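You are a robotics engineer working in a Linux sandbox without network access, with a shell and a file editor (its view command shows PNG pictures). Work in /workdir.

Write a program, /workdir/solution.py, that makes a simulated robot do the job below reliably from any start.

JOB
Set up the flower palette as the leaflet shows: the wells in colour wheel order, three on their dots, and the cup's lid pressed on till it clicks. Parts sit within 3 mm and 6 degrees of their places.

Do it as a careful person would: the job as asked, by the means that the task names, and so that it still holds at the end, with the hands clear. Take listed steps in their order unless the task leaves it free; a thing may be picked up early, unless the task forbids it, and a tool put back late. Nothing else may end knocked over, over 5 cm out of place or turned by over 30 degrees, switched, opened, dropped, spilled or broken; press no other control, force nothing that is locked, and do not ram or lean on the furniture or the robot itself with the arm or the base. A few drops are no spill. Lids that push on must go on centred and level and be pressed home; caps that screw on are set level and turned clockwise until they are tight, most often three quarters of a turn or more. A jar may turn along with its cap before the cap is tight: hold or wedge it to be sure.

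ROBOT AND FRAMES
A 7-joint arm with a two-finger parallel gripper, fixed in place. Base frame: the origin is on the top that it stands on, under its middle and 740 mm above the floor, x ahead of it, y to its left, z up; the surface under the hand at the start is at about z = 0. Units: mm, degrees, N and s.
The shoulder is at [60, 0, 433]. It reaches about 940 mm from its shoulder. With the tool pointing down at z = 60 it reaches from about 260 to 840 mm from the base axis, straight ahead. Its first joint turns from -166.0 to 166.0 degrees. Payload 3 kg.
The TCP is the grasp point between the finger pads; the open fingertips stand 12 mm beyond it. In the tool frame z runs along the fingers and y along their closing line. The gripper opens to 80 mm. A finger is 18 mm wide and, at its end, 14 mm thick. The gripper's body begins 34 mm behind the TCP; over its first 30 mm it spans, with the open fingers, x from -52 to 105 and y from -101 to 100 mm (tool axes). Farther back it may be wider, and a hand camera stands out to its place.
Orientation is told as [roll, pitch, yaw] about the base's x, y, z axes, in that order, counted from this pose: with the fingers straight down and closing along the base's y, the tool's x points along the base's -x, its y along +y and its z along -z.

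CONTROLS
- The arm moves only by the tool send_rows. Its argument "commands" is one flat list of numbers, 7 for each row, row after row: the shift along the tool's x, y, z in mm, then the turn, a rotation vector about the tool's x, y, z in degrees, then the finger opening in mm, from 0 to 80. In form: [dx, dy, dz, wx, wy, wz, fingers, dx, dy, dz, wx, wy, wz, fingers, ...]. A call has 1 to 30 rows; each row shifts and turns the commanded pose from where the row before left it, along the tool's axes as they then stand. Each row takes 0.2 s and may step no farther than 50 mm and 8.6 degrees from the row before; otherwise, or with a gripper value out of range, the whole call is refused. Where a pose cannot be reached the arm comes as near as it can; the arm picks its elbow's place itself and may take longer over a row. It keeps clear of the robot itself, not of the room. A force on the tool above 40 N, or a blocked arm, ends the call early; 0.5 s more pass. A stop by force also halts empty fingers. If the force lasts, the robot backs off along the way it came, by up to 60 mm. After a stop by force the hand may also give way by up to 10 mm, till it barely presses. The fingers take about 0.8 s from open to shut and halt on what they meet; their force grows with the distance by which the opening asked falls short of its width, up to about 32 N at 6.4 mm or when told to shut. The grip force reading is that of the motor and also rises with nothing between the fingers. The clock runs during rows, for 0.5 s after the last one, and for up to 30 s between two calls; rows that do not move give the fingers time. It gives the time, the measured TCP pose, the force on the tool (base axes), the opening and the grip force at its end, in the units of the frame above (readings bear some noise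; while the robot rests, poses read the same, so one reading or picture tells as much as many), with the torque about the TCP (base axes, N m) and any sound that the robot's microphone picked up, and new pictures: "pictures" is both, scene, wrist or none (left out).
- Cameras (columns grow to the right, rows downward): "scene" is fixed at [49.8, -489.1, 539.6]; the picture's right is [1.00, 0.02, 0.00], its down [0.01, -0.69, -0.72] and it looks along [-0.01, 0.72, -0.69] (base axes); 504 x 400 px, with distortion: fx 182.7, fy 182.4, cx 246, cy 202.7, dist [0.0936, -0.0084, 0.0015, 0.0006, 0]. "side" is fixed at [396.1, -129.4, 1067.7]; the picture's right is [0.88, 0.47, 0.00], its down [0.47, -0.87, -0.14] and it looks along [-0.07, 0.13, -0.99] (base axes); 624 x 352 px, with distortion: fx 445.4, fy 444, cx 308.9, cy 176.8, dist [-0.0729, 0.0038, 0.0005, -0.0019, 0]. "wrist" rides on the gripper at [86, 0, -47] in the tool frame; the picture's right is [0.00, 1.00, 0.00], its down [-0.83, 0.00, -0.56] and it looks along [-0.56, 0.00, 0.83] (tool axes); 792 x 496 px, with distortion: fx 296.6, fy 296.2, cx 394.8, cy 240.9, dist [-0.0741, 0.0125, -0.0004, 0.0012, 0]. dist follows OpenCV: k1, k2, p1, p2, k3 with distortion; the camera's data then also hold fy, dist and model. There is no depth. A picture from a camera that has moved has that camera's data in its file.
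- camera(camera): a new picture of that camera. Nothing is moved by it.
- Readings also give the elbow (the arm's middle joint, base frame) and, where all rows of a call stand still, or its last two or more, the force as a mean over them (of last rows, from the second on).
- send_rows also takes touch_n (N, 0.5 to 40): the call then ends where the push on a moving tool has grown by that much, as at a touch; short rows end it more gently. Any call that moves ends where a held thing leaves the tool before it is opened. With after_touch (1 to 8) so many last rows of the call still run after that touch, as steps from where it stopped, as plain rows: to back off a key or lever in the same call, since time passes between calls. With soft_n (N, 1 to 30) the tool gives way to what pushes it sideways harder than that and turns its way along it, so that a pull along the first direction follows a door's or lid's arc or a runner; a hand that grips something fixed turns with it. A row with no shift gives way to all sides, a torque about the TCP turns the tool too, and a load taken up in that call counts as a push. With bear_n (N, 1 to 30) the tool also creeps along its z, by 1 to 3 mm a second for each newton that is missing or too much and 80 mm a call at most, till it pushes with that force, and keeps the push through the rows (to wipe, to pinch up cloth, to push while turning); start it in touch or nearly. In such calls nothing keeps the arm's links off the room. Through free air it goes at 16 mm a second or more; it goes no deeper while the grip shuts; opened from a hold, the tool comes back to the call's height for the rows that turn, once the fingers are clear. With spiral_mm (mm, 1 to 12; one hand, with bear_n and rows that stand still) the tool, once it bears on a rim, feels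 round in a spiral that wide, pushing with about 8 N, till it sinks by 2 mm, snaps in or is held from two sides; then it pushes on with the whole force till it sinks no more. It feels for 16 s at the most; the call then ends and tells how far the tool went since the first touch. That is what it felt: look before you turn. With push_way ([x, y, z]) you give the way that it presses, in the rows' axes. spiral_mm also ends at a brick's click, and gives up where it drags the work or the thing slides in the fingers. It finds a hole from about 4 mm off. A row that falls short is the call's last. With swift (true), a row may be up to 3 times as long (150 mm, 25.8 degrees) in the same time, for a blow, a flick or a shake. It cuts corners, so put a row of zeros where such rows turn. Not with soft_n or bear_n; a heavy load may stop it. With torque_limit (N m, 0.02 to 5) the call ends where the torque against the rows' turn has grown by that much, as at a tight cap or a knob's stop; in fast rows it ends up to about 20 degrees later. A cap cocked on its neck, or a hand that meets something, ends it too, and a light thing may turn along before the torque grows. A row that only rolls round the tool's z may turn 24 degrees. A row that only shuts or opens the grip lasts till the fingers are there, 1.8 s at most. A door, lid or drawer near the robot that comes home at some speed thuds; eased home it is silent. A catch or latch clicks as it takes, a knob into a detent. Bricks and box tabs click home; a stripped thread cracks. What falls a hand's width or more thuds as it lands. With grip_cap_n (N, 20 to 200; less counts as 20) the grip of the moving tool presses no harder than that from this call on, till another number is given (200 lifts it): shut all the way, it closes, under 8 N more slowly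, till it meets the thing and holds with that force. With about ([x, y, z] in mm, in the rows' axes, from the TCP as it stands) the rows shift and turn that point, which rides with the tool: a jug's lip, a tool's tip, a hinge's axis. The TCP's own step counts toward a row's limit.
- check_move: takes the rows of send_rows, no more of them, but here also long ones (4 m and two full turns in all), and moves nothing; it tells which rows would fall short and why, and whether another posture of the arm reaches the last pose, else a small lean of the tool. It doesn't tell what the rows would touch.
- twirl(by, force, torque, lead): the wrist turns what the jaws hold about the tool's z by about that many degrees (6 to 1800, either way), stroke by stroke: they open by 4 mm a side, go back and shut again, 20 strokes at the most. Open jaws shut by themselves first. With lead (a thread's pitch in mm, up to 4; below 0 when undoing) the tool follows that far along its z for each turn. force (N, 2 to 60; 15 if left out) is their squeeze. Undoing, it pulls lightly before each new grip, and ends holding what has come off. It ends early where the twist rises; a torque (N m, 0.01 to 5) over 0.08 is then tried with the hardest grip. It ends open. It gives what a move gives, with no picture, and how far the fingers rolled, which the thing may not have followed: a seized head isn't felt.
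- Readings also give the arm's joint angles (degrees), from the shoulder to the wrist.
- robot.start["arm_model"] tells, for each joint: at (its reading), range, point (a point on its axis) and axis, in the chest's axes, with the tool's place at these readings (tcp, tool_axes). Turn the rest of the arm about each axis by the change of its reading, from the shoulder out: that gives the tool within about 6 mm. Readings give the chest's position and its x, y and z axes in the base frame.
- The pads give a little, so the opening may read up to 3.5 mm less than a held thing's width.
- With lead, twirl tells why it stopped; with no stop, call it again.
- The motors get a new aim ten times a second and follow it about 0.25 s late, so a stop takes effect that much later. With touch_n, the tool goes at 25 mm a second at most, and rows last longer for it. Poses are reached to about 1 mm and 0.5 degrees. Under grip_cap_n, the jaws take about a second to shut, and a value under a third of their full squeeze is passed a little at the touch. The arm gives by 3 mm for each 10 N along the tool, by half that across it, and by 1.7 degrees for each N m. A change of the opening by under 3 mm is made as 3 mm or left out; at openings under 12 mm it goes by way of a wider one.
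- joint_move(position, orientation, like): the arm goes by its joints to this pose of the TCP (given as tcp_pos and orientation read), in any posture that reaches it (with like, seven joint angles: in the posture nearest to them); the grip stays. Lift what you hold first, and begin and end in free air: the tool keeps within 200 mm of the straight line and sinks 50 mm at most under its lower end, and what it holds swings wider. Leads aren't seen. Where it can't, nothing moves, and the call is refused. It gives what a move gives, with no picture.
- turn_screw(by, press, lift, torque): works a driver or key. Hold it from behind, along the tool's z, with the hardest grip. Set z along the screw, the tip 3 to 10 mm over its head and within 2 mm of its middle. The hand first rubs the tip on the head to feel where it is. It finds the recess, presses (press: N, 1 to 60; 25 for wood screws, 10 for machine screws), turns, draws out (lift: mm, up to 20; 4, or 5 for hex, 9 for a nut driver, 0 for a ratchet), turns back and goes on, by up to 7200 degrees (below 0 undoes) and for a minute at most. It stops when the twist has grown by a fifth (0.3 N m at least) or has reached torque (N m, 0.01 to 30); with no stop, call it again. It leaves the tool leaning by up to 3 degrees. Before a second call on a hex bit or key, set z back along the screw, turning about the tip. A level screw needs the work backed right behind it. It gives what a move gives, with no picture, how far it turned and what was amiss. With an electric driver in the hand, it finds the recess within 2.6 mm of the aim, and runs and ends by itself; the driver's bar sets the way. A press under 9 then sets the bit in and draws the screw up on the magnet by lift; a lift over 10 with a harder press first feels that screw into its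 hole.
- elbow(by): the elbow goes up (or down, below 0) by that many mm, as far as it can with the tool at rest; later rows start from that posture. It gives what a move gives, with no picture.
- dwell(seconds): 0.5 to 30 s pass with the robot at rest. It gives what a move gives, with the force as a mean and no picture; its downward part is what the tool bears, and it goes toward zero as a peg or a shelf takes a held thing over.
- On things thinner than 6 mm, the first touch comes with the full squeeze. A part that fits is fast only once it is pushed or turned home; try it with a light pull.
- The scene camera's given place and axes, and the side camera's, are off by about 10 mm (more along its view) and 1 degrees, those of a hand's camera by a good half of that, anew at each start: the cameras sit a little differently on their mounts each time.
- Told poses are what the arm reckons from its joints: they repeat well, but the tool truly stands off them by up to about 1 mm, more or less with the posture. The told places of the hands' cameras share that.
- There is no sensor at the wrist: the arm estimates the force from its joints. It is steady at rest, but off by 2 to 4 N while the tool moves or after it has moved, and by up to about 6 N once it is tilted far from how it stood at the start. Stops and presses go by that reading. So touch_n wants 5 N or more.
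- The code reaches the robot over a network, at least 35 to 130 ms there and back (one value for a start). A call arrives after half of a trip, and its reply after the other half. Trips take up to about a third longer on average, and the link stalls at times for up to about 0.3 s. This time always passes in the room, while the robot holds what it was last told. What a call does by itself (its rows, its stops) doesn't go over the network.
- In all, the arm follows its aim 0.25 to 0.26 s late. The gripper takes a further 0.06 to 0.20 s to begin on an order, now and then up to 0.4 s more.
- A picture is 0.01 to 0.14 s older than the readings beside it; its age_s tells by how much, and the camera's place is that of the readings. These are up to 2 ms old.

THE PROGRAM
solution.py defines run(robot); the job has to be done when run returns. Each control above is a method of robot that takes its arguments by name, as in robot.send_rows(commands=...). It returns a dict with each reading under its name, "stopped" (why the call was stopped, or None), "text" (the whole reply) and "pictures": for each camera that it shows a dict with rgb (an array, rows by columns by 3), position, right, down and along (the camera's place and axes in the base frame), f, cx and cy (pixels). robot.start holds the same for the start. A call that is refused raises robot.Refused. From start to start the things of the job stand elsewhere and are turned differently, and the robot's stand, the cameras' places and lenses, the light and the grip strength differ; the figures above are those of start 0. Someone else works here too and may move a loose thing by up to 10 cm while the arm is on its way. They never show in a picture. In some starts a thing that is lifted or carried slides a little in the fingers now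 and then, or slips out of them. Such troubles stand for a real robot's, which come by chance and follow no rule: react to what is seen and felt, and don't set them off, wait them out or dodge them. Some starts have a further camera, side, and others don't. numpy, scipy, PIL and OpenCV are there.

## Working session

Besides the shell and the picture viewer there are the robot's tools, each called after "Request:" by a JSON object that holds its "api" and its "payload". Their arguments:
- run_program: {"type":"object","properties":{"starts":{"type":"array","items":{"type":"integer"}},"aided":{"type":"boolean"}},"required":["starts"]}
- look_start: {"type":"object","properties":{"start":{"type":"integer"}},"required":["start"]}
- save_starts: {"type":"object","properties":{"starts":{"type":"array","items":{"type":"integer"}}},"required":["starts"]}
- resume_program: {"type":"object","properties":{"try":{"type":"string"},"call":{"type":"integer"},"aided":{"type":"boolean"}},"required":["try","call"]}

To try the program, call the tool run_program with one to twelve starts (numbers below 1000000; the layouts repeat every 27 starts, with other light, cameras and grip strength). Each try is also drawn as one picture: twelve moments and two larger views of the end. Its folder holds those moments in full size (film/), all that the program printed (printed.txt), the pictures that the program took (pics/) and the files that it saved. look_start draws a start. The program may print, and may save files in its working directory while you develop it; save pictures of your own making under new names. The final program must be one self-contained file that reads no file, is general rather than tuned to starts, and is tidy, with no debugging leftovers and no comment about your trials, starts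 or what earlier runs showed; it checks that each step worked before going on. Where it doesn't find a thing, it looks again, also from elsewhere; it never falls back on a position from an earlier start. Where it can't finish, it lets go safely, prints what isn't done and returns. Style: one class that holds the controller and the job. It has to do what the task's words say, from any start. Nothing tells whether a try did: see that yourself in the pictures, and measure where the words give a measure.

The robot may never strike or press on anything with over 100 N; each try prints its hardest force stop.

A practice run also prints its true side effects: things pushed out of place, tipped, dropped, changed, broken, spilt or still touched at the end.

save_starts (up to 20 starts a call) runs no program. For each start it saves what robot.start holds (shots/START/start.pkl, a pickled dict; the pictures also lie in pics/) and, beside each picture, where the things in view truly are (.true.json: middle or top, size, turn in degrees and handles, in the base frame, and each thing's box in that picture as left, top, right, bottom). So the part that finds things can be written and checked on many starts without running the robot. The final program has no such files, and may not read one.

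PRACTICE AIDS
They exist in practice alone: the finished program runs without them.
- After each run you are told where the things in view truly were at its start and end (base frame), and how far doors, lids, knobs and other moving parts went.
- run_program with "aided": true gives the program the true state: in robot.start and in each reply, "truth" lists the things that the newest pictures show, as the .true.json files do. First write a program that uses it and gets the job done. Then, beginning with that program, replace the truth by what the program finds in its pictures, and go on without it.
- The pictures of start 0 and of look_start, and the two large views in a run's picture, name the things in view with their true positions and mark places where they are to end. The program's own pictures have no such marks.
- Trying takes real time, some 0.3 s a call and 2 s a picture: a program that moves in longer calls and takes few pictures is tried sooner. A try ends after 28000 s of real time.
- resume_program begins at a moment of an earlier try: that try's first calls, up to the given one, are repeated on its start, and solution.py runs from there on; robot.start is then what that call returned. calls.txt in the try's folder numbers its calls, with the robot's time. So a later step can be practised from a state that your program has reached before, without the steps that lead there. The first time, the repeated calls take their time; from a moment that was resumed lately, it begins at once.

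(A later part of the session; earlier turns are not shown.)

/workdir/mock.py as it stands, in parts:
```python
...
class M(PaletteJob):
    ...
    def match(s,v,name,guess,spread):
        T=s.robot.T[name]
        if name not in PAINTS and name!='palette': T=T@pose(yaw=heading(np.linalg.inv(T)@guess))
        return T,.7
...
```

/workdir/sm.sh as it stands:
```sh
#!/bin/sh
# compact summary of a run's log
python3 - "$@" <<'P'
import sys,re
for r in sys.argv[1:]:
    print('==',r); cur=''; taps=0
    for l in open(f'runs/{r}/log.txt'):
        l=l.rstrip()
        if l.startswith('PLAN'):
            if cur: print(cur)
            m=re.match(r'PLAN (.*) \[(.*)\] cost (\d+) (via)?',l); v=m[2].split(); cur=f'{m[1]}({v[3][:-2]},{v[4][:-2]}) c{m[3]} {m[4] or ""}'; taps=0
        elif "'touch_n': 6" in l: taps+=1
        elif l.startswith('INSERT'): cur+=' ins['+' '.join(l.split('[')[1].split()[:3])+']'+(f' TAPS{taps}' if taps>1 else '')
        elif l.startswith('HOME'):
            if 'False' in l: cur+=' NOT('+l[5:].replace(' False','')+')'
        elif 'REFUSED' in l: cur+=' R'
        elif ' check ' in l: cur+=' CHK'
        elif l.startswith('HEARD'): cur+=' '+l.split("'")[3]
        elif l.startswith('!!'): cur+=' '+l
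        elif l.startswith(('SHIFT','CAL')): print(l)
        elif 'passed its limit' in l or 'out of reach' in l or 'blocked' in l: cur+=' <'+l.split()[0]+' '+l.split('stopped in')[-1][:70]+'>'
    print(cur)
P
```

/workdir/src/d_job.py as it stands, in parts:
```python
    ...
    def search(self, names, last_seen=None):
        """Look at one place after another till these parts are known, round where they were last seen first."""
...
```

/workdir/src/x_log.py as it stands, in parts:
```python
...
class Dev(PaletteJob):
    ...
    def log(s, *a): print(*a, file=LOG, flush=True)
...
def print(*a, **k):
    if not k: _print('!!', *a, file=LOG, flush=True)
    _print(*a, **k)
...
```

Request:
{"api": "run_program", "payload": {"starts": [16,17,18,20,21,22,23,24], "aided": true}}

```text
start 16: the program ran to its end; ended at 613 s after 491 calls; force stops 0; side effects: none; picture: runs/027_start16/film.png
truly, at the start (base frame, mm): palette base middle [365.0, -67.0, 10.0], turned -137.0 degrees; yellow well middle [569.0, 145.0, 14.0], turned -147.0 degrees; amber well middle [66.0, -205.0, 14.0], turned -130.0 degrees; orange well middle [508.0, 206.0, 14.0], turned -123.0 degrees; red well middle [578.0, 32.0, 14.0], turned -136.0 degrees; rose well middle [622.0, 197.0, 14.0], turned -124.0 degrees; plum well middle [682.0, 136.0, 14.0], turned -137.0 degrees; violet well middle [19.0, -261.0, 14.0], turned -120.0 degrees; ultramarine well middle [561.0, 258.0, 14.0], turned -138.0 degrees; sky blue well middle [517.0, 93.0, 14.0], turned -126.0 degrees; teal well middle [114.0, -148.0, 14.0], turned -134.0 degrees; green well middle [389.0, 236.0, 10.0], turned -128.0 degrees; lime well middle [630.0, 84.0, 14.0], turned -140.0 degrees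; round mixing dish middle [200.0, -249.0, 17.0], turned 50.0 degrees; dipper cup middle [94.0, -314.0, 27.0], turned 50.0 degrees; dipper lid middle [157.0, -367.0, 17.0], turned 50.0 degrees
truly, at the end (base frame, mm): palette base middle [365.0, -67.0, 10.0], turned -137.0 degrees; yellow well middle [429.0, -135.0, 24.0], turned -137.0 degrees; amber well middle [386.0, -158.0, 24.0], turned -167.0 degrees; orange well middle [337.0, -156.0, 24.0], turned 164.0 degrees; red well middle [297.0, -131.0, 24.0], turned 133.0 degrees; rose well middle [274.0, -88.0, 24.0], turned 103.0 degrees; plum well middle [275.0, -40.0, 24.0], turned 73.0 degrees; violet well middle [301.0, 2.0, 24.0], turned 43.0 degrees; ultramarine well middle [344.0, 24.0, 24.0], turned 13.0 degrees; sky blue well middle [392.0, 23.0, 24.0], turned -16.0 degrees; teal well middle [433.0, -3.0, 24.0], turned -47.0 degrees; green well middle [456.0, -46.0, 24.0], turned -78.0 degrees; lime well middle [454.0, -94.0, 24.0], turned -107.0 degrees; round mixing dish middle [365.0, -67.0, 27.0], turned 93.0 degrees; dipper cup middle [365.0, -68.0, 41.0], turned 123.0 degrees; dipper lid middle [365.0, -68.0, 70.0], turned 90.0 degrees
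A step didn't work: the amber well slipped out of the fingers.
A step didn't work: the amber well stands differently than it seemed.
A step didn't work: the orange well stands differently than it seemed.
A step didn't work: the violet well slipped out of the fingers.
A step didn't work: the ultramarine well slipped out of the fingers.
A step didn't work: the ultramarine well slipped out of the fingers.
A step didn't work: the ultramarine well was not where it had been.
The palette is set up.
t 612.7 calls 491

start 17: the program ran to its end; ended at 528 s after 416 calls; force stops 0; side effects: none; picture: runs/027_start17/film.png
truly, at the start (base frame, mm): palette base middle [280.0, -126.0, 10.0], turned -134.0 degrees; yellow well middle [499.0, 74.0, 14.0], turned -147.0 degrees; amber well middle [-12.0, -298.0, 14.0], turned -123.0 degrees; orange well middle [405.0, 237.0, 10.0], turned 123.0 degrees; red well middle [507.0, -39.0, 14.0], turned -136.0 degrees; rose well middle [551.0, 126.0, 14.0], turned -124.0 degrees; plum well middle [612.0, 66.0, 14.0], turned -137.0 degrees; violet well middle [-51.0, -360.0, 14.0], turned -113.0 degrees; ultramarine well middle [490.0, 187.0, 14.0], turned -138.0 degrees; sky blue well middle [446.0, 22.0, 14.0], turned -126.0 degrees; teal well middle [28.0, -235.0, 14.0], turned -127.0 degrees; green well middle [310.0, 159.0, 10.0], turned 131.0 degrees; lime well middle [559.0, 13.0, 14.0], turned -140.0 degrees; round mixing dish middle [127.0, -325.0, 17.0], turned 57.0 degrees; dipper cup middle [29.0, -402.0, 27.0], turned 57.0 degrees; dipper lid middle [99.0, -447.0, 17.0], turned 57.0 degrees
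truly, at the end (base frame, mm): palette base middle [297.0, -142.0, 10.0], turned -134.0 degrees; yellow well middle [364.0, -207.0, 24.0], turned -134.0 degrees; amber well middle [323.0, -232.0, 24.0], turned -164.0 degrees; orange well middle [273.0, -234.0, 24.0], turned 166.0 degrees; red well middle [231.0, -210.0, 24.0], turned 136.0 degrees; rose well middle [206.0, -168.0, 24.0], turned 105.0 degrees; plum well middle [205.0, -119.0, 24.0], turned 75.0 degrees; violet well middle [230.0, -77.0, 24.0], turned 45.0 degrees; ultramarine well middle [271.0, -52.0, 24.0], turned 16.0 degrees; sky blue well middle [320.0, -51.0, 24.0], turned -14.0 degrees; teal well middle [362.0, -75.0, 24.0], turned -44.0 degrees; green well middle [387.0, -116.0, 24.0], turned -74.0 degrees; lime well middle [387.0, -165.0, 24.0], turned -104.0 degrees; round mixing dish middle [297.0, -142.0, 27.0], turned 103.0 degrees; dipper cup middle [297.0, -142.0, 41.0], turned 103.0 degrees; dipper lid middle [297.0, -142.0, 70.0], turned -17.0 degrees
A step didn't work: the ultramarine well slipped out of the fingers.
The palette is set up.
t 528.1 calls 416

start 18: the program ran to its end; ended at 514 s after 389 calls; force stops 0; side effects: none; picture: runs/027_start18/film.png
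truly, at the start (base frame, mm): palette base middle [290.0, 122.0, 10.0], turned -86.0 degrees; yellow well middle [300.0, 405.0, 14.0], turned -102.0 degrees; amber well middle [176.0, -208.0, 14.0], turned -81.0 degrees; orange well middle [214.0, 405.0, 14.0], turned -78.0 degrees; red well middle [386.0, 331.0, 14.0], turned -91.0 degrees; rose well middle [300.0, 479.0, 14.0], turned -79.0 degrees; plum well middle [386.0, 479.0, 14.0], turned -92.0 degrees; violet well middle [188.0, -281.0, 14.0], turned -71.0 degrees; ultramarine well middle [214.0, 479.0, 14.0], turned -93.0 degrees; sky blue well middle [300.0, 331.0, 14.0], turned -81.0 degrees; teal well middle [165.0, -135.0, 14.0], turned -85.0 degrees; green well middle [214.0, 331.0, 14.0], turned -82.0 degrees; lime well middle [386.0, 405.0, 14.0], turned -95.0 degrees; round mixing dish middle [298.0, -137.0, 17.0], turned 99.0 degrees; dipper cup middle [276.0, -260.0, 27.0], turned 99.0 degrees; dipper lid middle [358.0, -247.0, 17.0], turned 99.0 degrees
truly, at the end (base frame, mm): palette base middle [304.0, 121.0, 10.0], turned -87.0 degrees; yellow well middle [397.0, 127.0, 24.0], turned -87.0 degrees; amber well middle [388.0, 79.0, 24.0], turned -116.0 degrees; orange well middle [356.0, 44.0, 24.0], turned -147.0 degrees; red well middle [310.0, 28.0, 24.0], turned -177.0 degrees; rose well middle [262.0, 37.0, 24.0], turned 154.0 degrees; plum well middle [226.0, 69.0, 24.0], turned 124.0 degrees; violet well middle [210.0, 116.0, 24.0], turned 94.0 degrees; ultramarine well middle [220.0, 164.0, 24.0], turned 64.0 degrees; sky blue well middle [253.0, 199.0, 24.0], turned 33.0 degrees; teal well middle [299.0, 216.0, 24.0], turned 3.0 degrees; green well middle [346.0, 206.0,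 24.0], turned -26.0 degrees; lime well middle [382.0, 173.0, 24.0], turned -56.0 degrees; round mixing dish middle [305.0, 121.0, 27.0], turned 162.0 degrees; dipper cup middle [305.0, 121.0, 41.0], turned 162.0 degrees; dipper lid middle [305.0, 121.0, 70.0], turned -138.0 degrees
The palette is set up.
t 513.9 calls 389

start 20: the program ran to its end; ended at 641 s after 479 calls; force stops 0; side effects: none; picture: runs/027_start20/film.png
truly, at the start (base frame, mm): palette base middle [389.0, -7.0, 10.0], turned -135.0 degrees; yellow well middle [614.0, 175.0, 14.0], turned -146.0 degrees; amber well middle [141.0, -162.0, 14.0], turned -135.0 degrees; orange well middle [551.0, 234.0, 14.0], turned -122.0 degrees; red well middle [624.0, 62.0, 14.0], turned -135.0 degrees; rose well middle [665.0, 228.0, 14.0], turned -123.0 degrees; plum well middle [727.0, 168.0, 14.0], turned -136.0 degrees; violet well middle [88.0, -214.0, 14.0], turned -125.0 degrees; ultramarine well middle [603.0, 287.0, 14.0], turned -137.0 degrees; sky blue well middle [562.0, 121.0, 14.0], turned -125.0 degrees; teal well middle [193.0, -110.0, 14.0], turned -139.0 degrees; green well middle [501.0, 327.0, 10.0], turned 53.0 degrees; lime well middle [676.0, 115.0, 14.0], turned -139.0 degrees; round mixing dish middle [270.0, -218.0, 17.0], turned 45.0 degrees; dipper cup middle [158.0, -273.0, 27.0], turned 45.0 degrees; dipper lid middle [217.0, -332.0, 17.0], turned 45.0 degrees
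truly, at the end (base frame, mm): palette base middle [389.0, -7.0, 10.0], turned -135.0 degrees; yellow well middle [455.0, -73.0, 24.0], turned -134.0 degrees; amber well middle [413.0, -98.0, 24.0], turned -165.0 degrees; orange well middle [365.0, -98.0, 24.0], turned 166.0 degrees; red well middle [323.0, -74.0, 24.0], turned 136.0 degrees; rose well middle [299.0, -32.0, 24.0], turned 105.0 degrees; plum well middle [299.0, 17.0, 24.0], turned 75.0 degrees; violet well middle [323.0, 59.0, 24.0], turned 45.0 degrees; ultramarine well middle [365.0, 83.0, 24.0], turned 16.0 degrees; sky blue well middle [413.0, 83.0, 24.0], turned -16.0 degrees; teal well middle [455.0, 59.0, 24.0], turned -45.0 degrees; green well middle [480.0, 18.0, 24.0], turned -75.0 degrees; lime well middle [479.0, -31.0, 24.0], turned -105.0 degrees; round mixing dish middle [388.0, -7.0, 27.0], turned 90.0 degrees; dipper cup middle [388.0, -7.0, 41.0], turned 121.0 degrees; dipper lid middle [388.0, -7.0, 70.0], turned 88.0 degrees
A step didn't work: the rose well slipped out of the fingers.
A step didn't work: the lid doesn't go into its seat.
The palette is set up.
t 641.0 calls 479

start 21: the program ran to its end; ended at 877 s after 655 calls; force stops 0; side effects: none; picture: runs/027_start21/film.png
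truly, at the start (base frame, mm): palette base middle [291.0, 320.0, 10.0], turned -95.0 degrees; yellow well middle [300.0, 605.0, 14.0], turned -102.0 degrees; amber well middle [181.0, 2.0, 14.0], turned -89.0 degrees; orange well middle [214.0, 567.0, 14.0], turned -1.0 degrees; red well middle [386.0, 531.0, 14.0], turned -91.0 degrees; rose well middle [300.0, 679.0, 14.0], turned -79.0 degrees; plum well middle [386.0, 679.0, 14.0], turned -92.0 degrees; violet well middle [183.0, -72.0, 14.0], turned -79.0 degrees; ultramarine well middle [214.0, 679.0, 14.0], turned -93.0 degrees; sky blue well middle [300.0, 531.0, 14.0], turned -81.0 degrees; teal well middle [179.0, 76.0, 14.0], turned -93.0 degrees; green well middle [95.0, 575.0, 10.0], turned -94.0 degrees; lime well middle [386.0, 605.0, 14.0], turned -95.0 degrees; round mixing dish middle [311.0, 58.0, 17.0], turned 91.0 degrees; dipper cup middle [274.0, -61.0, 27.0], turned 91.0 degrees; dipper lid middle [357.0, -59.0, 17.0], turned 91.0 degrees
truly, at the end (base frame, mm): palette base middle [291.0, 320.0, 10.0], turned -95.0 degrees; yellow well middle [384.0, 312.0, 24.0], turned -95.0 degrees; amber well middle [368.0, 266.0, 24.0], turned -125.0 degrees; orange well middle [331.0, 235.0, 24.0], turned -155.0 degrees; red well middle [282.0, 227.0, 24.0], turned 175.0 degrees; rose well middle [237.0, 243.0, 24.0], turned 145.0 degrees; plum well middle [205.0, 280.0, 24.0], turned 115.0 degrees; violet well middle [197.0, 329.0, 24.0], turned 84.0 degrees; ultramarine well middle [214.0, 375.0, 24.0], turned 55.0 degrees; sky blue well middle [251.0, 406.0, 24.0], turned 25.0 degrees; teal well middle [179.0, 76.0, 14.0], turned -93.0 degrees; green well middle [345.0, 397.0, 24.0],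 turned -35.0 degrees; lime well middle [376.0, 360.0, 24.0], turned -65.0 degrees; round mixing dish middle [291.0, 321.0, 27.0], turned 146.0 degrees; dipper cup middle [291.0, 322.0, 41.0], turned 144.0 degrees; dipper lid middle [291.0, 322.0, 70.0], turned 146.0 degrees
A step didn't work: the way to the amber well's place has changed.
A step didn't work: the amber well stands differently than it seemed.
A step didn't work: the arm can't get there.
A step didn't work: the arm can't get there.
A step didn't work: the arm can't get there.
A step didn't work: the arm can't get there.
A step didn't work: the arm can't get there.
A step didn't work: the arm can't get there.
A step didn't work: the arm can't get there.
A step didn't work: the arm can't get there.
A step didn't work: the arm can't get there.
A step didn't work: the arm can't get there.
A step didn't work: the arm can't get there.
A step didn't work: the arm can't get there.
A step didn't work: the arm can't get there.
A step didn't work: the arm can't get there.
A step didn't work: the arm can't get there.
A step didn't work: the arm can't get there.
A step didn't work: the arm can't get there.
A step didn't work: the arm can't get there.
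A step didn't work: the arm can't get there.
A step didn't work: the arm can't get there.
A step didn't work: the arm can't get there.
Not in place: teal well.
t 877.3 calls 655

start 22: the program ran to its end; ended at 528 s after 390 calls; force stops 0; side effects: none; picture: runs/027_start22/film.png
truly, at the start (base frame, mm): palette base middle [322.0, -78.0, 10.0], turned -136.0 degrees; yellow well middle [534.0, 109.0, 14.0], turned -147.0 degrees; amber well middle [24.0, -248.0, 14.0], turned -132.0 degrees; orange well middle [427.0, 130.0, 14.0], turned 6.0 degrees; red well middle [542.0, -4.0, 14.0], turned -136.0 degrees; rose well middle [586.0, 162.0, 14.0], turned -124.0 degrees; plum well middle [647.0, 101.0, 14.0], turned -137.0 degrees; violet well middle [-25.0, -303.0, 14.0], turned -122.0 degrees; ultramarine well middle [525.0, 223.0, 14.0], turned -138.0 degrees; sky blue well middle [482.0, 57.0, 14.0], turned -126.0 degrees; teal well middle [74.0, -193.0, 14.0], turned -136.0 degrees; green well middle [333.0, 189.0, 10.0], turned 109.0 degrees; lime well middle [595.0, 49.0, 14.0], turned -140.0 degrees; round mixing dish middle [156.0, -297.0, 17.0], turned 48.0 degrees; dipper cup middle [48.0, -358.0, 27.0], turned 48.0 degrees; dipper lid middle [109.0, -414.0, 17.0], turned 48.0 degrees
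truly, at the end (base frame, mm): palette base middle [322.0, -78.0, 10.0], turned -136.0 degrees; yellow well middle [387.0, -145.0, 24.0], turned -136.0 degrees; amber well middle [344.0, -169.0, 24.0], turned -167.0 degrees; orange well middle [295.0, -167.0, 24.0], turned 163.0 degrees; red well middle [254.0, -143.0, 24.0], turned 134.0 degrees; rose well middle [230.0, -100.0, 24.0], turned 104.0 degrees; plum well middle [232.0, -52.0, 24.0], turned 74.0 degrees; violet well middle [257.0, -9.0, 24.0], turned 44.0 degrees; ultramarine well middle [300.0, 13.0, 24.0], turned 14.0 degrees; sky blue well middle [348.0, 12.0, 24.0], turned -16.0 degrees; teal well middle [390.0, -13.0, 24.0], turned -46.0 degrees; green well middle [414.0, -55.0, 24.0], turned -76.0 degrees; lime well middle [411.0, -104.0, 24.0], turned -106.0 degrees; round mixing dish middle [322.0, -78.0, 27.0], turned 92.0 degrees; dipper cup middle [322.0, -78.0, 41.0], turned 122.0 degrees; dipper lid middle [322.0, -78.0, 70.0], turned -28.0 degrees
The palette is set up.
t 527.7 calls 390

start 23: the program ran to its end; ended at 544 s after 409 calls; force stops 0; side effects: none; picture: runs/027_start23/film.png
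truly, at the start (base frame, mm): palette base middle [308.0, 23.0, 10.0], turned -88.0 degrees; yellow well middle [300.0, 305.0, 14.0], turned -102.0 degrees; amber well middle [160.0, -260.0, 14.0], turned -90.0 degrees; orange well middle [215.0, 316.0, 14.0], turned 34.0 degrees; red well middle [386.0, 231.0, 14.0], turned -91.0 degrees; rose well middle [300.0, 379.0, 14.0], turned -79.0 degrees; plum well middle [386.0, 379.0, 14.0], turned -92.0 degrees; violet well middle [160.0, -334.0, 14.0], turned -80.0 degrees; ultramarine well middle [214.0, 379.0, 14.0], turned -93.0 degrees; sky blue well middle [300.0, 231.0, 14.0], turned -81.0 degrees; teal well middle [161.0, -186.0, 14.0], turned -94.0 degrees; green well middle [104.0, 336.0, 10.0], turned 149.0 degrees; lime well middle [386.0, 305.0, 14.0], turned -95.0 degrees; round mixing dish middle [291.0, -209.0, 17.0], turned 90.0 degrees; dipper cup middle [251.0, -326.0, 27.0], turned 90.0 degrees; dipper lid middle [334.0, -327.0, 17.0], turned 90.0 degrees
truly, at the end (base frame, mm): palette base middle [308.0, 23.0, 10.0], turned -88.0 degrees; yellow well middle [402.0, 27.0, 24.0], turned -87.0 degrees; amber well middle [391.0, -20.0, 24.0], turned -118.0 degrees; orange well middle [358.0, -56.0, 24.0], turned -148.0 degrees; red well middle [312.0, -71.0, 24.0], turned -178.0 degrees; rose well middle [265.0, -59.0, 24.0], turned 152.0 degrees; plum well middle [228.0, -27.0, 24.0], turned 122.0 degrees; violet well middle [214.0, 19.0, 24.0], turned 92.0 degrees; ultramarine well middle [226.0, 67.0, 24.0], turned 62.0 degrees; sky blue well middle [258.0, 102.0, 24.0], turned 33.0 degrees; teal well middle [305.0, 117.0, 24.0], turned 2.0 degrees; green well middle [352.0, 106.0, 24.0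], turned -28.0 degrees; lime well middle [387.0, 73.0, 24.0], turned -58.0 degrees; round mixing dish middle [309.0, 24.0, 27.0], turned 152.0 degrees; dipper cup middle [309.0, 24.0, 41.0], turned 152.0 degrees; dipper lid middle [309.0, 24.0, 70.0], turned 2.0 degrees
A step didn't work: the dish was not where it had been.
The palette is set up.
t 543.9 calls 409

start 24: the program ran to its end; ended at 473 s after 379 calls; force stops 0; side effects: none; picture: runs/027_start24/film.png
truly, at the start (base frame, mm): palette base middle [297.0, -121.0, 10.0], turned -133.0 degrees; yellow well middle [503.0, 72.0, 14.0], turned -149.0 degrees; amber well middle [26.0, -257.0, 14.0], turned -134.0 degrees; orange well middle [307.0, 173.0, 10.0], turned -41.0 degrees; red well middle [508.0, -41.0, 14.0], turned -138.0 degrees; rose well middle [556.0, 123.0, 14.0], turned -126.0 degrees; plum well middle [615.0, 60.0, 14.0], turned -139.0 degrees; violet well middle [-25.0, -310.0, 14.0], turned -124.0 degrees; ultramarine well middle [497.0, 185.0, 14.0], turned -140.0 degrees; sky blue well middle [449.0, 21.0, 14.0], turned -128.0 degrees; teal well middle [77.0, -203.0, 14.0], turned -138.0 degrees; green well middle [379.0, 227.0, 10.0], turned -102.0 degrees; lime well middle [562.0, 9.0, 14.0], turned -142.0 degrees; round mixing dish middle [157.0, -310.0, 17.0], turned 46.0 degrees; dipper cup middle [46.0, -367.0, 27.0], turned 46.0 degrees; dipper lid middle [106.0, -425.0, 17.0], turned 46.0 degrees
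truly, at the end (base frame, mm): palette base middle [297.0, -121.0, 10.0], turned -133.0 degrees; yellow well middle [365.0, -185.0, 24.0], turned -133.0 degrees; amber well middle [325.0, -211.0, 24.0], turned -163.0 degrees; orange well middle [277.0, -212.0, 24.0], turned 167.0 degrees; red well middle [233.0, -190.0, 24.0], turned 137.0 degrees; rose well middle [208.0, -149.0, 24.0], turned 107.0 degrees; plum well middle [206.0, -100.0, 24.0], turned 77.0 degrees; violet well middle [229.0, -56.0, 24.0], turned 47.0 degrees; ultramarine well middle [270.0, -31.0, 24.0], turned 17.0 degrees; sky blue well middle [318.0, -30.0, 24.0], turned -13.0 degrees; teal well middle [362.0, -52.0, 24.0], turned -43.0 degrees; green well middle [387.0, -94.0, 24.0], turned -73.0 degrees; lime well middle [388.0, -142.0, 24.0], turned -103.0 degrees; round mixing dish middle [298.0, -121.0, 27.0], turned 93.0 degrees; dipper cup middle [298.0, -122.0, 41.0], turned 123.0 degrees; dipper lid middle [298.0, -122.0, 70.0], turned -28.0 degrees
The palette is set up.
t 473.0 calls 379
```

```bash
cd /workdir; ./sm.sh 027_start21 027_start20 027_start16 | cut -c1-330; grep -n "PLAN teal" runs/027_start21/log.txt | head -3
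```

```text
== 027_start21
CAL 6 [-4.65 -7.64 -1.76 -0.22 -0.18 -0.37] [290.8 319.4 -0.0 -5.3 0.0 0.0]
SHIFT [0.0 0.0]
dish(0,-20) c114  ins[-0.6 -0.4 0.0]
yellow(180,0) c98  ins[-0.9 -0.2 2.5]
amber(0,25) c373 via !! A step didn't work: the way to the amber well's place has changed. ins[-0.2 -0.0 5.5]
amber(0,-12) c209  !! A step didn't work: the amber well stands differently than it seemed.
amber(180,-12) c222  ins[0.1 -0.5 2.0]
orange(180,0) c164  ins[-0.8 -0.3 2.6]
red(180,0) c202  ins[-0.1 -0.2 1.7]
rose(180,10) c235  ins[-1.0 -0.0 3.1]
plum(0,-12) c239  ins[-0.2 0.1 0.4]
violet(0,25) c363 via ins[-0.5 0.1 4.2]
violet(180,0) c161  ins[-0.1 0.5 3.3]
ultramarine(0,0) c165  ins[-0.3 -0.5 3.0]
sky blue(180,0) c139  ins[-0.2 0.1 1.4]
teal(180,-35) c285  CHK CHK CHK CHK !! A step didn't work: the arm can't get there.
teal(180,-35) c504  CHK CHK CHK CHK !! A step didn't work: the arm can't get there.
teal(180,-35) c602  CHK CHK CHK CHK !! A step didn't work: the arm can't get there.
teal(180,-35) c808  CHK CHK CHK CHK !! A step didn't work: the arm can't get there.
teal(180,-35) c902  CHK CHK CHK CHK !! A step didn't work: the arm can't get there.
teal(180,-35) c1151  CHK CHK CHK CHK !! A step didn't work: the arm can't get there.
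teal(180,-35) c1208  CHK CHK CHK CHK !! A step didn't work: the arm can't get there.
green(180,0) c151  ins[-0.2 -0.2 0.9]
lime(180,0) c101  ins[-0.3 0.3 0.1]
teal(180,-35) c279  CHK CHK CHK CHK !! A step didn't work: the arm can't get there.
teal(180,-35) c504  CHK CHK CHK CHK !! A step didn't work: the arm can't get there.
teal(180,-35) c602  CHK CHK CHK CHK !! A step didn't work: the arm can't get there.
teal(180,-35) c808  CHK CHK CHK CHK !! A step didn't work: the arm can't get there.
teal(180,-35) c902  CHK CHK CHK CHK !! A step didn't work: the arm can't get there.
teal(180,-35) c1151  CHK CHK CHK CHK !! A step didn't work: the arm can't get there.
teal(180,-35) c1208  CHK CHK CHK CHK !! A step didn't work: the arm can't get there.
cup(0,-20) c206  ins[-0.6 -0.1 0.4]
lid(0,0) c111  ins[-0.6 0.1 0.7] snap
teal(180,-35) c271  CHK CHK CHK CHK !! A step didn't work: the arm can't get there.
teal(180,-35) c504  CHK CHK CHK CHK !! A step didn't work: the arm can't get there.
teal(180,-35) c602  CHK CHK CHK CHK !! A step didn't work: the arm can't get there.
teal(180,-35) c809  CHK CHK CHK CHK !! A step didn't work: the arm can't get there.
teal(180,-35) c902  CHK CHK CHK CHK !! A step didn't work: the arm can't get there.
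teal(180,-35) c1151  CHK CHK CHK CHK !! A step didn't work: the arm can't get there.
teal(180,-35) c1208  CHK CHK CHK CHK !! A step didn't work: the arm can't get there. !! Not in place: teal well. !! t 877.3 calls 655
== 027_start20
CAL 6 [-2.74 -0.78 2.60 0.33 -0.54 -0.46] [389.0 -6.6 0.0 -45.0 0.0 0.0]
SHIFT [0.0 0.0]
dish(0,0) c103  ins[0.5 0.4 -1.0]
yellow(180,0) c97  ins[0.4 0.0 1.3]
amber(180,-30) c238  ins[0.1 -0.3 0.9]
orange(180,0) c114  ins[0.2 -0.2 1.0]
red(180,10) c186  ins[-0.6 -0.0 3.2]
rose(180,0) c233  !! A step didn't work: the rose well slipped out of the fingers.
rose(180,0) c179  ins[-0.4 0.1 0.8]
plum(180,0) c258  ins[0.1 -0.1 0.6]
violet(135,-30) c263 via ins[-0.4 -0.3 0.1]
violet(180,-12) c209  ins[-0.1 0.5 1.0]
ultramarine(180,0) c189  ins[-0.3 0.6 0.9]
sky blue(0,0) c161  ins[0.1 -0.3 3.6]
teal(180,-30) c243  ins[-0.1 0.4 1.1]
green(180,0) c110  ins[-0.1 0.4 1.4]
lime(180,0) c96  ins[0.1 -0.1 0.7]
cup(0,-20) c128  ins[-0.5 -0.1 0.4]
lid(0,0) c100  ins[-5.2 1.1 9.7] TAPS18 !! A step didn't work: the lid doesn't go into its seat. ins[-0.2 0.3 3.1] TAPS19
lid(0,0) c70  ins[2.0 0.0 3.4] TAPS5 snap !! The palette is set up. !! t 641.0 calls 479
== 027_start16
CAL 6 [-2.06 2.54 -2.86 -0.38 -0.41 -0.61] [364.3 -67.4 0.0 -47.1 0.0 0.0]
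SHIFT [0.0 0.0]
dish(0,-20) c104  ins[-0.2 0.0 0.6]
yellow(180,0) c94  ins[-0.3 -0.2 0.6]
amber(135,-30) c191 via !! A step didn't work: the amber well slipped out of the fingers.
amber(135,-30) c158 via !! A step didn't work: the amber well stands differently than it seemed.
amber(180,-30) c104 via ins[0.2 0.2 -0.2]
amber(180,0) c92  ins[-0.4 -0.3 0.6]
orange(180,0) c86  !! A step didn't work: the orange well stands differently than it seemed.
orange(180,0) c66  ins[0.2 -0.0 0.9]
red(180,10) c177  ins[-1.6 0.2 1.2] TAPS5
rose(180,0) c233  ins[0.2 0.0 1.1]
plum(180,0) c247  ins[-0.2 -0.7 1.0]
violet(0,-12) c311  !! A step didn't work: the violet well slipped out of the fingers.
violet(0,-12) c261  ins[-0.3 -0.4 0.6]
ultramarine(180,0) c227  !! A step didn't work: the ultramarine well slipped out of the fingers.
ultramarine(180,0) c154  !! A step didn't work: the ultramarine well slipped out of the fingers.
ultramarine(180,0) c151  !! A step didn't work: the ultramarine well was not where it had been.
ultramarine(180,0) c166  ins[-0.1 0.1 0.9]
sky blue(180,0) c167  ins[0.3 0.1 1.1]
teal(155,-30) c366 via ins[0.0 -0.3 -0.7]
teal(180,-30) c140  ins[-0.6 -0.3 0.6]
green(0,0) c114  ins[-0.0 0.0 2.7]
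lime(180,0) c142  ins[-0.2 -0.0 0.5] NOT(green [-0.0 0.0 0.0 -0.0 -0.2 0.2])
cup(0,-20) c108  ins[-0.5 -0.0 0.2]
lid(0,0) c138  ins[0.1 -0.5 1.1] snap NOT(green [0.0 0.0 0.0 0.0 0.0 0.0]) !! The palette is set up. !! t 612.7 calls 491
595:PLAN teal [12.4 -0.0 22.5 180.0 -35.0 0.0] cost 285  0.0s
606:PLAN teal [12.4 -0.0 22.5 180.0 -35.0 0.0] cost 504  0.0s
617:PLAN teal [12.4 -0.0 22.5 180.0 -35.0 0.0] cost 602  0.0s
```

```bash
cd /workdir; sed -n 595,620p runs/027_start21/log.txt | cut -c1-420; echo; grep -n "PLAN lid" runs/027_start20/log.txt; awk '/PLAN lid/{f=1} f' runs/027_start20/log.txt | grep -v "touch_n': 6\|^  [0-9]* s" | cut -c1-200 | head -70
```

```text
PLAN teal [12.4 -0.0 22.5 180.0 -35.0 0.0] cost 285  0.0s
  321 s t429.8 [246.7 414.5 84.5] F [0 -0 -0] w48.3 q [66 31 -0 141 -3 8 -47]   
  322 j t431.9 [215.9 73.9 76.8] F [1 1 0] w48.3 q [21 24 2 166 32 26 -8]   
323 check would fall short: row 2 (row 2: the arm would meet the robot's body; short by 4.0 mm and 0.0 degrees; another posture of the arm reaches the last pose)
  324 j t433.4 [216.2 73.4 76.6] F [2 0 1] w48.3 q [-0 25 14 167 11 23 6]   
325 check would fall short: row 2 (row 2: the arm would meet the robot's body; short by 4.0 mm and 0.0 degrees; another posture of the arm reaches the last pose)
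  326 j t434.8 [215.5 73.2 76.8] F [2 0 1] w48.3 q [-17 27 23 167 -12 23 22]   
327 check would fall short: row 2 (row 2: the arm would meet the robot's body; short by 3.0 mm and 0.0 degrees; another posture of the arm reaches the last pose)
  328 j t436.2 [216.4 73.2 77.1] F [2 1 0] w48.3 q [-33 31 31 166 -33 27 36]   
329 check would fall short: row 2 (row 2: the arm would meet the robot's body; short by 3.0 mm and 0.0 degrees; another posture of the arm reaches the last pose)
!! A step didn't work: the arm can't get there.
PLAN teal [12.4 -0.0 22.5 180.0 -35.0 0.0] cost 504  0.0s
  330 s t437.1 [216.1 73.3 77.0] F [2 1 0] w48.3 q [-33 32 31 166 -33 27 36]   
  331 j t438.4 [216.1 73.5 77.2] F [1 1 1] w48.3 q [-50 39 40 163 -52 36 50]   
332 check would fall short: row 2 (row 2: the arm would meet the robot's body; short by 3.0 mm and 0.0 degrees; another posture of the arm reaches the last pose)
  333 j t444.8 [215.9 73.1 76.7] F [3 1 2] w48.3 q [130 -39 -140 163 -53 35 50]   
334 check would fall short: row 2 (row 2: the arm would meet the robot's body; short by 3.0 mm and 0.0 degrees; another posture of the arm reaches the last pose)
  335 j t445.6 [216.1 73.0 76.7] F [3 1 2] w48.3 q [130 -39 -140 163 -53 35 50]   
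336 check would fall short: row 2 (row 2: the arm would meet the robot's body; short by 3.0 mm and 0.0 degrees; another posture of the arm reaches the last pose)
  337 j t450.2 [215.7 73.6 77.1] F [2 0 1] w48.3 q [37 25 -10 165 44 30 -16]   
338 check would fall short: row 2 (row 2: the arm would meet the robot's body; short by 3.0 mm and 0.0 degrees; another posture of the arm reaches the last pose)
!! A step didn't work: the arm can't get there.
PLAN teal [12.4 -0.0 22.5 180.0 -35.0 0.0] cost 602  0.0s
  339 s t451.2 [215.8 73.6 77.2] F [2 0 1] w48.3 q [37 25 -10 165 44 30 -16]   
  340 j t452.9 [215.9 73.3 77.2] F [2 -0 1] w48.3 q [7 24 10 167 18 24 1]   
  341 j t454.6 [216.0 74.0 77.0] F [1 -0 1] w48.3 q [-24 29 26 166 -22 24 30]   

716:PLAN lid [0.0 0.0 24.5 0.0 0.0 0.0] cost 100  0.3s
809:PLAN lid [0.0 0.0 24.5 0.0 0.0 0.0] cost 70  0.3s
PLAN lid [0.0 0.0 24.5 0.0 0.0 0.0] cost 100  0.3s
  381 j t511.7 [216.3 -332.7 80.4] F [-1 1 0] w33.1 q [-65 27 0 156 3 -3 -7]   
    match lid q0.75 d [0.7 -1.0 1.1 -0.0 0.2 0.1] tilt 0 err [0.0 0.8 -0.2 -0.0]
    match lid q0.74 d [-0.1 0.0 0.1 -0.0 0.4 -0.1] tilt 0 err [0.0 0.7 -0.1 -0.0]
    match lid q0.60 d [0.3 -0.2 0.0 -0.0 -0.0 -0.0] tilt 0 err [-0.1 1.0 0.5 -0.0]
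    match lid q0.61 d [0.9 -0.2 1.4 -0.0 1.4 -0.1] tilt 0 err [-0.4 1.5 1.8 -0.0]
    match lid q0.62 d [0.8 -0.4 -0.6 -0.0 -2.1 -0.3] tilt 0 err [-0.2 1.4 -0.1 -0.0]
    grip [-0.1 0.2 24.1 0.0 0.0 0.0] true-in-hand [-0.7 0.2 -11.6] tilt 0
  391 j t523.5 [351.3 -188.1 107.3] F [0 0 -1] w14.9 q [-32 20 0 161 5 -1 1]   
  392 j t525.3 [388.3 -6.4 133.3] F [-0 -1 -1] w14.9 q [1 13 -1 166 4 1 11]   
    match lid q0.40 d [0.5 -0.5 -0.0 0.0 -0.0 0.0] tilt 0 err [-0.9 1.1 7.1 -0.0]
    match lid q0.55 d [2.4 -0.7 -3.9 -0.0 -1.2 -0.1] tilt 0 err [-2.6 1.7 3.2 -0.0]
    match lid q0.53 d [-0.2 0.8 -5.0 -0.0 1.9 3.4] tilt 0 err [-0.5 -0.2 2.1 -0.0]
    grip [-1.9 0.9 28.0 0.0 1.3 0.1] true-in-hand [-0.5 0.2 -18.2] tilt 0
    match cup q0.77 d [0.4 0.4 0.8 -0.0 -0.1 -0.0] tilt 0 err [-0.2 0.8 0.1 0.0]
    match lid q0.59 d [0.1 0.4 0.0 -0.0 0.0 -0.0] tilt 2 err [-2.1 1.4 2.9 -0.0]
    match lid q0.64 d [0.4 0.4 1.9 -0.0 2.9 0.1] tilt 2 err [-2.5 1.4 4.8 -0.0]
    match lid q0.57 d [-3.0 1.6 -1.7 -0.0 3.0 2.2] tilt 2 err [0.6 -0.6 1.2 -0.0]
    grip [-2.0 0.5 28.0 0.0 1.2 0.1] true-in-hand [-0.1 0.3 -17.9] tilt 2
    match cup q0.69 d [0.1 0.2 -0.3 -0.0 0.0 0.1] tilt 0 err [0.0 0.8 -0.2 0.0]
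    goal [390.8 -7.2 84.8]
INSERT lid [-5.2 1.1 9.7 0.0 0.0 0.0]
!! A step didn't work: the lid doesn't go into its seat.
  435 j t583.6 [354.2 -190.5 111.3] F [-1 2 -2] w16.3 q [-32 20 0 162 5 -3 1]   
  436 j t585.4 [217.1 -333.2 84.4] F [-1 0 -1] w16.3 q [-65 27 0 156 2 -5 -6]   
    match lid q0.53 d [0.4 0.7 -0.0 0.0 0.0 -0.0] tilt 3 err [-1.8 3.3 4.5 -0.0]
    match lid q0.55 d [-0.3 0.6 -0.4 -0.0 0.9 -0.1] tilt 3 err [-1.4 2.8 4.1 -0.0]
    match lid q0.54 d [2.4 1.7 6.5 0.0 8.7 2.6] tilt 3 err [-3.6 4.6 11.1 -0.0]
    grip [-2.4 -0.2 28.1 0.0 1.2 0.1] true-in-hand [-1.0 0.3 -17.6] tilt 3
    match lid q0.52 d [0.1 0.2 -0.0 0.0 0.0 0.0] tilt 3 err [-1.5 3.3 4.2 -0.0]
    match lid q0.60 d [-1.1 0.1 -0.5 -0.0 1.8 0.0] tilt 3 err [-0.9 2.3 3.7 -0.0]
    match lid q0.61 d [-1.2 0.1 -0.6 -0.0 1.8 -0.1] tilt 3 err [-0.8 2.3 3.7 -0.0]
    grip [-2.5 -0.4 28.1 0.0 1.2 0.1] true-in-hand [-0.8 0.7 -18.3] tilt 3
    goal [218.6 -333.2 32.0]
INSERT lid [-0.2 0.3 3.1 -0.0 0.0 0.0]
PLAN lid [0.0 0.0 24.5 0.0 0.0 0.0] cost 70  0.3s
  447 j t598.0 [217.1 -331.2 84.5] F [0 1 -1] w33.4 q [-65 26 0 156 2 -3 -6]   
    match lid q0.76 d [-3.6 -0.2 -3.1 0.0 0.3 0.0] tilt 0 err [-0.1 0.4 -0.1 -0.0]
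    match lid q0.74 d [0.1 -0.3 0.3 -0.0 0.3 0.0] tilt 0 err [0.1 0.6 0.2 -0.0]
    match lid q0.58 d [-0.7 0.0 0.0 -0.0 -0.0 -0.0] tilt 0 err [0.5 -0.1 -0.3 -0.0]
    match lid q0.61 d [-0.4 0.1 1.5 -0.0 2.2 0.1] tilt 0 err [0.3 0.2 1.2 -0.0]
    match lid q0.58 d [-0.6 -0.3 1.4 -0.0 2.6 -0.7] tilt 0 err [0.7 0.1 1.1 -0.0]
    grip [1.0 -0.0 24.4 0.0 0.0 0.0] true-in-hand [-0.7 0.4 -12.1] tilt 0
  457 j t610.1 [353.3 -188.6 108.1] F [0 3 -1] w15.2 q [-32 20 0 161 3 -2 2]   
  458 j t612.6 [388.1 -6.9 133.9] F [0 2 0] w15.2 q [-0 13 -0 166 3 1 12]   
    match lid q0.57 d [0.2 -0.5 0.0 -0.0 -0.0 -0.0] tilt 0 err [-0.0 0.4 -0.5 -0.0]
    match lid q0.65 d [1.2 -0.5 1.8 -0.0 1.5 -0.1] tilt 0 err [-1.0 0.6 1.3 -0.0]
    match lid q0.56 d [-0.8 1.9 1.1 0.0 3.5 5.0] tilt 0 err [0.4 -2.0 0.6 -0.0]
    grip [-0.8 0.4 22.6 -0.0 -1.4 0.1] true-in-hand [-1.0 -0.1 -11.9] tilt 0
    match cup q0.73 d [0.4 -0.3 0.2 -0.0 0.0 -0.0] tilt 0 err [0.1 0.3 0.0 0.0]
    match lid q0.43 d [-0.6 -0.0 0.0 -0.0 0.0 -0.0] tilt 1 err [-0.2 0.5 3.8 -0.0]
    match lid q0.69 d [0.0 -0.0 -2.0 -0.0 0.0 -0.1] tilt 1 err [-0.9 0.7 1.8 -0.0]
    match lid q0.60 d [3.6 1.4 5.0 0.0 5.7 3.1] tilt 1 err [-4.7 0.3 8.8 -0.0]
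    grip [-0.8 0.4 24.6 -0.0 -1.5 0.1] true-in-hand [-0.5 -0.0 -13.4] tilt 1
    match cup q0.69 d [0.1 0.2 0.0 -0.0 -0.0 0.0] tilt 0 err [0.3 0.4 0.1 0.0]
    goal [390.0 -7.2 81.7]
INSERT lid [2.0 0.0 3.4 0.0 0.0 0.0]
HEARD {'heard': 'snap'}
  478 j t640.1 [441.2 -25.6 178.4] F [1 1 -1] w35.6 q [-7 15 1 141 8 51 8]   
!! The palette is set up.
!! t 641.0 calls 479
```

```bash
cd /workdir; awk '/PLAN lid/{f=1} f' runs/027_start20/log.txt | grep "touch_n': 6" | cut -c1-75; grep -h "true-in-hand" runs/027_start*/log.txt | wc -l; python3 - <<'P'
import re,glob
# slides: compare true-in-hand at successive grip lines within one PLAN
for f in sorted(glob.glob('runs/02[047]_start*/log.txt')):
    first=None
    for l in open(f):
        if l.startswith('PLAN'):
            m=re.match(r'PLAN (.*) \[(.*)\] cost',l); name=m[1]; g=[float(x) for x in m[2].split()]; seq=[]
        elif 'true-in-hand' in l:
            m=re.search(r'grip \[(.*)\] true-in-hand \[(.*)\] tilt (\d+)',l)
            seq.append(([float(x) for x in m[1].split()],[float(x) for x in m[2].split()],int(m[3])))
        elif l.startswith('INSERT') and seq:
            import numpy as np
            from scipy.spatial.transform import Rotation as R
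            h={'dish':13,'cup':23,'lid':12.5}.get(name,10)
            Rm=R.from_euler('ZYX',g[3:],degrees=True).as_matrix()
            nom=Rm.T@(np.array([0,0,h])-g[:3])
            d=[(Rm@(np.array(s[1])-nom)).round(1).tolist()+[s[2]] for s in seq]
            if max(abs(x[2]) for x in d)>2.5 or max(x[3] for x in d)>2: print(f[5:-8],name,g[3:5],d)
            seq=[]
P
```

```text
  399 s t532.3 [391.1 -6.9 94.2] F [-1 1 -1] w16.3 q [-0 24 0 163 4 -8 11] 
  401 s t535.0 [392.7 -7.2 94.2] F [1 1 1] w16.3 q [-0 24 0 163 4 -8 11] {'
  403 s t537.8 [391.9 -5.8 94.4] F [1 1 -0] w16.3 q [-0 23 0 163 4 -8 11] {
  405 s t540.6 [391.0 -5.2 94.2] F [1 0 1] w16.3 q [0 23 0 163 4 -8 11] {'t
  407 s t543.5 [389.9 -7.3 93.3] F [-1 -0 2] w16.3 q [-0 24 0 163 4 -8 11] 
  409 s t546.6 [390.6 -8.1 94.0] F [-0 1 1] w16.3 q [-0 24 0 163 4 -8 11] {
  411 s t549.4 [392.6 -8.5 94.1] F [-0 1 0] w16.3 q [-0 24 0 163 4 -8 11] {
  413 s t552.3 [391.7 -7.4 94.2] F [1 1 1] w16.3 q [-0 24 0 163 4 -8 11] {'
  415 s t554.9 [395.1 -6.7 94.4] F [1 3 -0] w16.3 q [-0 24 0 163 4 -8 11] {
  417 s t557.7 [394.6 -5.2 94.9] F [-0 2 -1] w16.3 q [0 23 0 163 4 -8 11] {
  419 s t560.2 [393.5 -3.6 94.8] F [-0 0 -0] w16.3 q [0 23 0 163 4 -8 11] {
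  421 s t563.0 [391.6 -4.1 94.8] F [1 1 0] w16.3 q [0 23 0 163 4 -8 11] {'t
  423 s t565.9 [389.3 -5.5 93.1] F [-1 -0 1] w16.3 q [-0 24 0 163 4 -8 11] 
  425 s t569.1 [389.0 -7.1 92.1] F [-1 2 -0] w16.3 q [-0 24 0 163 4 -9 11] 
  427 s t571.8 [389.8 -9.1 93.9] F [-1 1 2] w16.3 q [-1 24 0 163 4 -8 11] {
  429 s t574.5 [391.8 -10.7 94.6] F [0 -1 -0] w16.3 q [-1 23 0 163 4 -8 11]
  431 s t577.3 [393.6 -10.2 94.4] F [1 -1 0] w16.3 q [-1 23 0 163 4 -8 11] 
  433 s t580.0 [395.5 -9.6 94.5] F [0 -0 1] w16.3 q [-0 24 0 162 4 -7 11] {
  443 s t592.8 [218.5 -333.5 35.1] F [0 2 2] w16.3 q [-64 38 0 152 2 -11 -6
  465 s t620.3 [390.0 -7.5 89.1] F [0 3 0] w16.6 q [-2 24 1 162 3 -4 11] {'
  467 s t622.8 [391.4 -6.5 90.3] F [1 1 0] w16.6 q [-2 24 1 162 3 -4 12] {'
  469 s t625.4 [389.8 -5.4 89.6] F [2 2 0] w16.6 q [-1 24 1 162 3 -4 12] {'
  471 s t628.3 [388.9 -5.1 89.1] F [2 2 2] w16.6 q [-1 24 1 162 3 -5 12] {'
  473 s t631.8 [388.0 -6.7 85.1] F [-1 2 2] w16.6 q [-2 25 1 162 3 -5 11] {
378
020_start10 amber [180.0, -24.0] [[-1.2, -0.2, 0.1, 0], [-0.2, 0.1, -0.8, 4], [-0.6, -0.2, -1.3, 1], [-0.4, 0.2, -0.7, 0]]
020_start10 orange [0.0, 0.0] [[1.3, -0.7, 0.0, 0], [1.9, -0.6, -1.0, 4], [1.5, 0.4, -1.2, 0]]
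020_start2 lid [0.0, 0.0] [[0.7, 0.5, 0.4, 0], [-0.3, 0.4, -0.3, 0], [-0.5, 0.1, -0.5, 5]]
020_start6 teal [180.0, -35.0] [[-1.2, -0.3, 0.8, 0], [-1.4, -0.7, 1.2, 0], [-2.4, -0.4, 0.9, 4]]
020_start9 green [180.0, 0.0] [[-1.3, -0.3, -4.1, 0], [-0.8, 0.5, -4.2, 0], [-1.6, -0.3, -4.3, 0]]
024_start10 dish [0.0, -20.0] [[-0.3, 0.1, 0.6, 0], [-0.5, 0.2, -6.2, 1], [-0.7, 0.1, -7.0, 0]]
024_start10 plum [0.0, -30.0] [[-0.2, -0.3, -0.1, 0], [0.1, 0.4, -0.1, 0], [0.2, -0.2, -1.8, 3], [0.7, 0.2, -1.5, 5], [-0.5, 0.1, -2.2, 5]]
024_start10 plum [0.0, -30.0] [[0.6, -0.5, -1.5, 5], [-0.2, 0.4, -1.6, 4]]
024_start10 ultramarine [0.0, -24.0] [[1.0, 0.1, 0.9, 0], [1.1, 0.5, -0.9, 3], [0.6, 0.1, -1.1, 3]]
024_start12 orange [0.0, 0.0] [[2.4, 0.4, -0.5, 1], [1.2, -0.2, -3.3, 10], [0.7, 0.0, -3.7, 10]]
024_start12 plum [180.0, 0.0] [[-0.2, 0.5, -0.5, 0], [-0.2, -0.3, -13.4, 14], [-0.4, -0.8, -13.3, 14]]
024_start12 plum [180.0, 0.0] [[-2.8, -0.2, -12.0, 5], [-2.8, -0.4, -11.3, 5]]
024_start12 plum [180.0, 0.0] [[-4.1, -0.7, -10.9, 1], [-3.9, -0.3, -11.4, 1]]
024_start12 plum [180.0, 0.0] [[-3.9, 0.2, -11.0, 4], [-4.0, 0.2, -10.6, 4]]
024_start12 ultramarine [180.0, 0.0] [[-1.5, -1.0, -0.5, 0], [-0.2, 0.7, -1.8, 4], [-0.1, -0.1, -1.6, 1]]
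024_start12 teal [180.0, -30.0] [[-1.4, 1.0, -0.3, 0], [-0.9, 0.5, -0.8, 4], [-0.7, 0.4, -0.7, 1]]
024_start13 violet [135.0, -30.0] [[-4.7, 2.6, 0.3, 0], [-4.8, 1.8, 0.2, 9], [-4.4, 2.7, 0.7, 4]]
024_start19 violet [0.0, -35.0] [[0.5, 0.0, -0.5, 0], [0.1, 0.5, -0.2, 1], [1.0, 0.9, -0.4, 6]]
024_start19 lime [180.0, 0.0] [[-1.2, -0.4, -0.7, 0], [-1.1, -0.8, -2.2, 6], [-0.3, -0.7, -2.8, 0]]
024_start4 teal [180.0, -35.0] [[-0.6, -0.2, -0.4, 0], [-0.8, 0.1, -0.2, 0], [-0.4, 0.9, -0.6, 3]]
024_start5 teal [180.0, -30.0] [[-1.7, 0.3, 1.5, 0], [-1.0, 0.8, 1.2, 4], [-1.3, 0.1, 2.2, 1]]
027_start16 plum [180.0, 0.0] [[0.3, -0.1, 0.0, 0], [0.2, -0.2, -1.2, 4], [0.2, 0.1, -1.7, 0]]
027_start16 teal [155.0, -30.0] [[-1.8, -1.1, 0.6, 0], [-1.7, -0.9, 0.6, 5], [-1.8, -1.4, 0.2, 2]]
027_start20 yellow [180.0, 0.0] [[0.3, -0.7, -1.6, 3], [0.5, -0.3, -1.1, 0], [0.3, -0.4, -1.8, 0]]
027_start20 violet [135.0, -30.0] [[-2.8, 1.5, 0.0, 0], [-4.0, 1.1, 0.6, 8], [-4.1, 2.1, -0.4, 1]]
027_start20 green [180.0, 0.0] [[-1.1, 0.6, -0.2, 0], [-1.3, -0.4, -2.2, 5], [-0.7, -0.1, -1.6, 0]]
027_start20 lid [0.0, 0.0] [[-0.7, 0.2, 0.4, 0], [-0.5, 0.2, -6.2, 0], [-0.1, 0.3, -5.9, 2]]
027_start20 lid [0.0, 0.0] [[-1.0, 0.3, -5.6, 3], [-0.8, 0.7, -6.3, 3]]
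027_start21 amber [0.0, 25.0] [[-1.3, 0.2, -0.7, 0], [-1.6, -0.6, -0.6, 4], [-0.7, 0.4, 0.0, 2], [-1.1, -0.9, -0.9, 2]]
027_start21 amber [180.0, -12.0] [[-0.3, 0.5, -1.1, 3], [-0.3, 0.2, -1.4, 3], [-0.3, -0.2, -1.1, 1]]
027_start21 violet [0.0, 25.0] [[0.2, -0.4, -0.9, 0], [-0.1, -0.8, -0.8, 5], [0.3, 0.3, -0.5, 5]]
027_start22 amber [180.0, -24.0] [[-1.3, 0.0, 0.1, 0], [-1.2, -0.1, 0.8, 3], [-1.1, 0.1, -0.1, 1]]
027_start23 teal [180.0, -30.0] [[-0.8, -0.2, 0.3, 0], [-0.5, 0.3, -0.2, 6], [-0.6, -0.4, 0.0, 1]]
```

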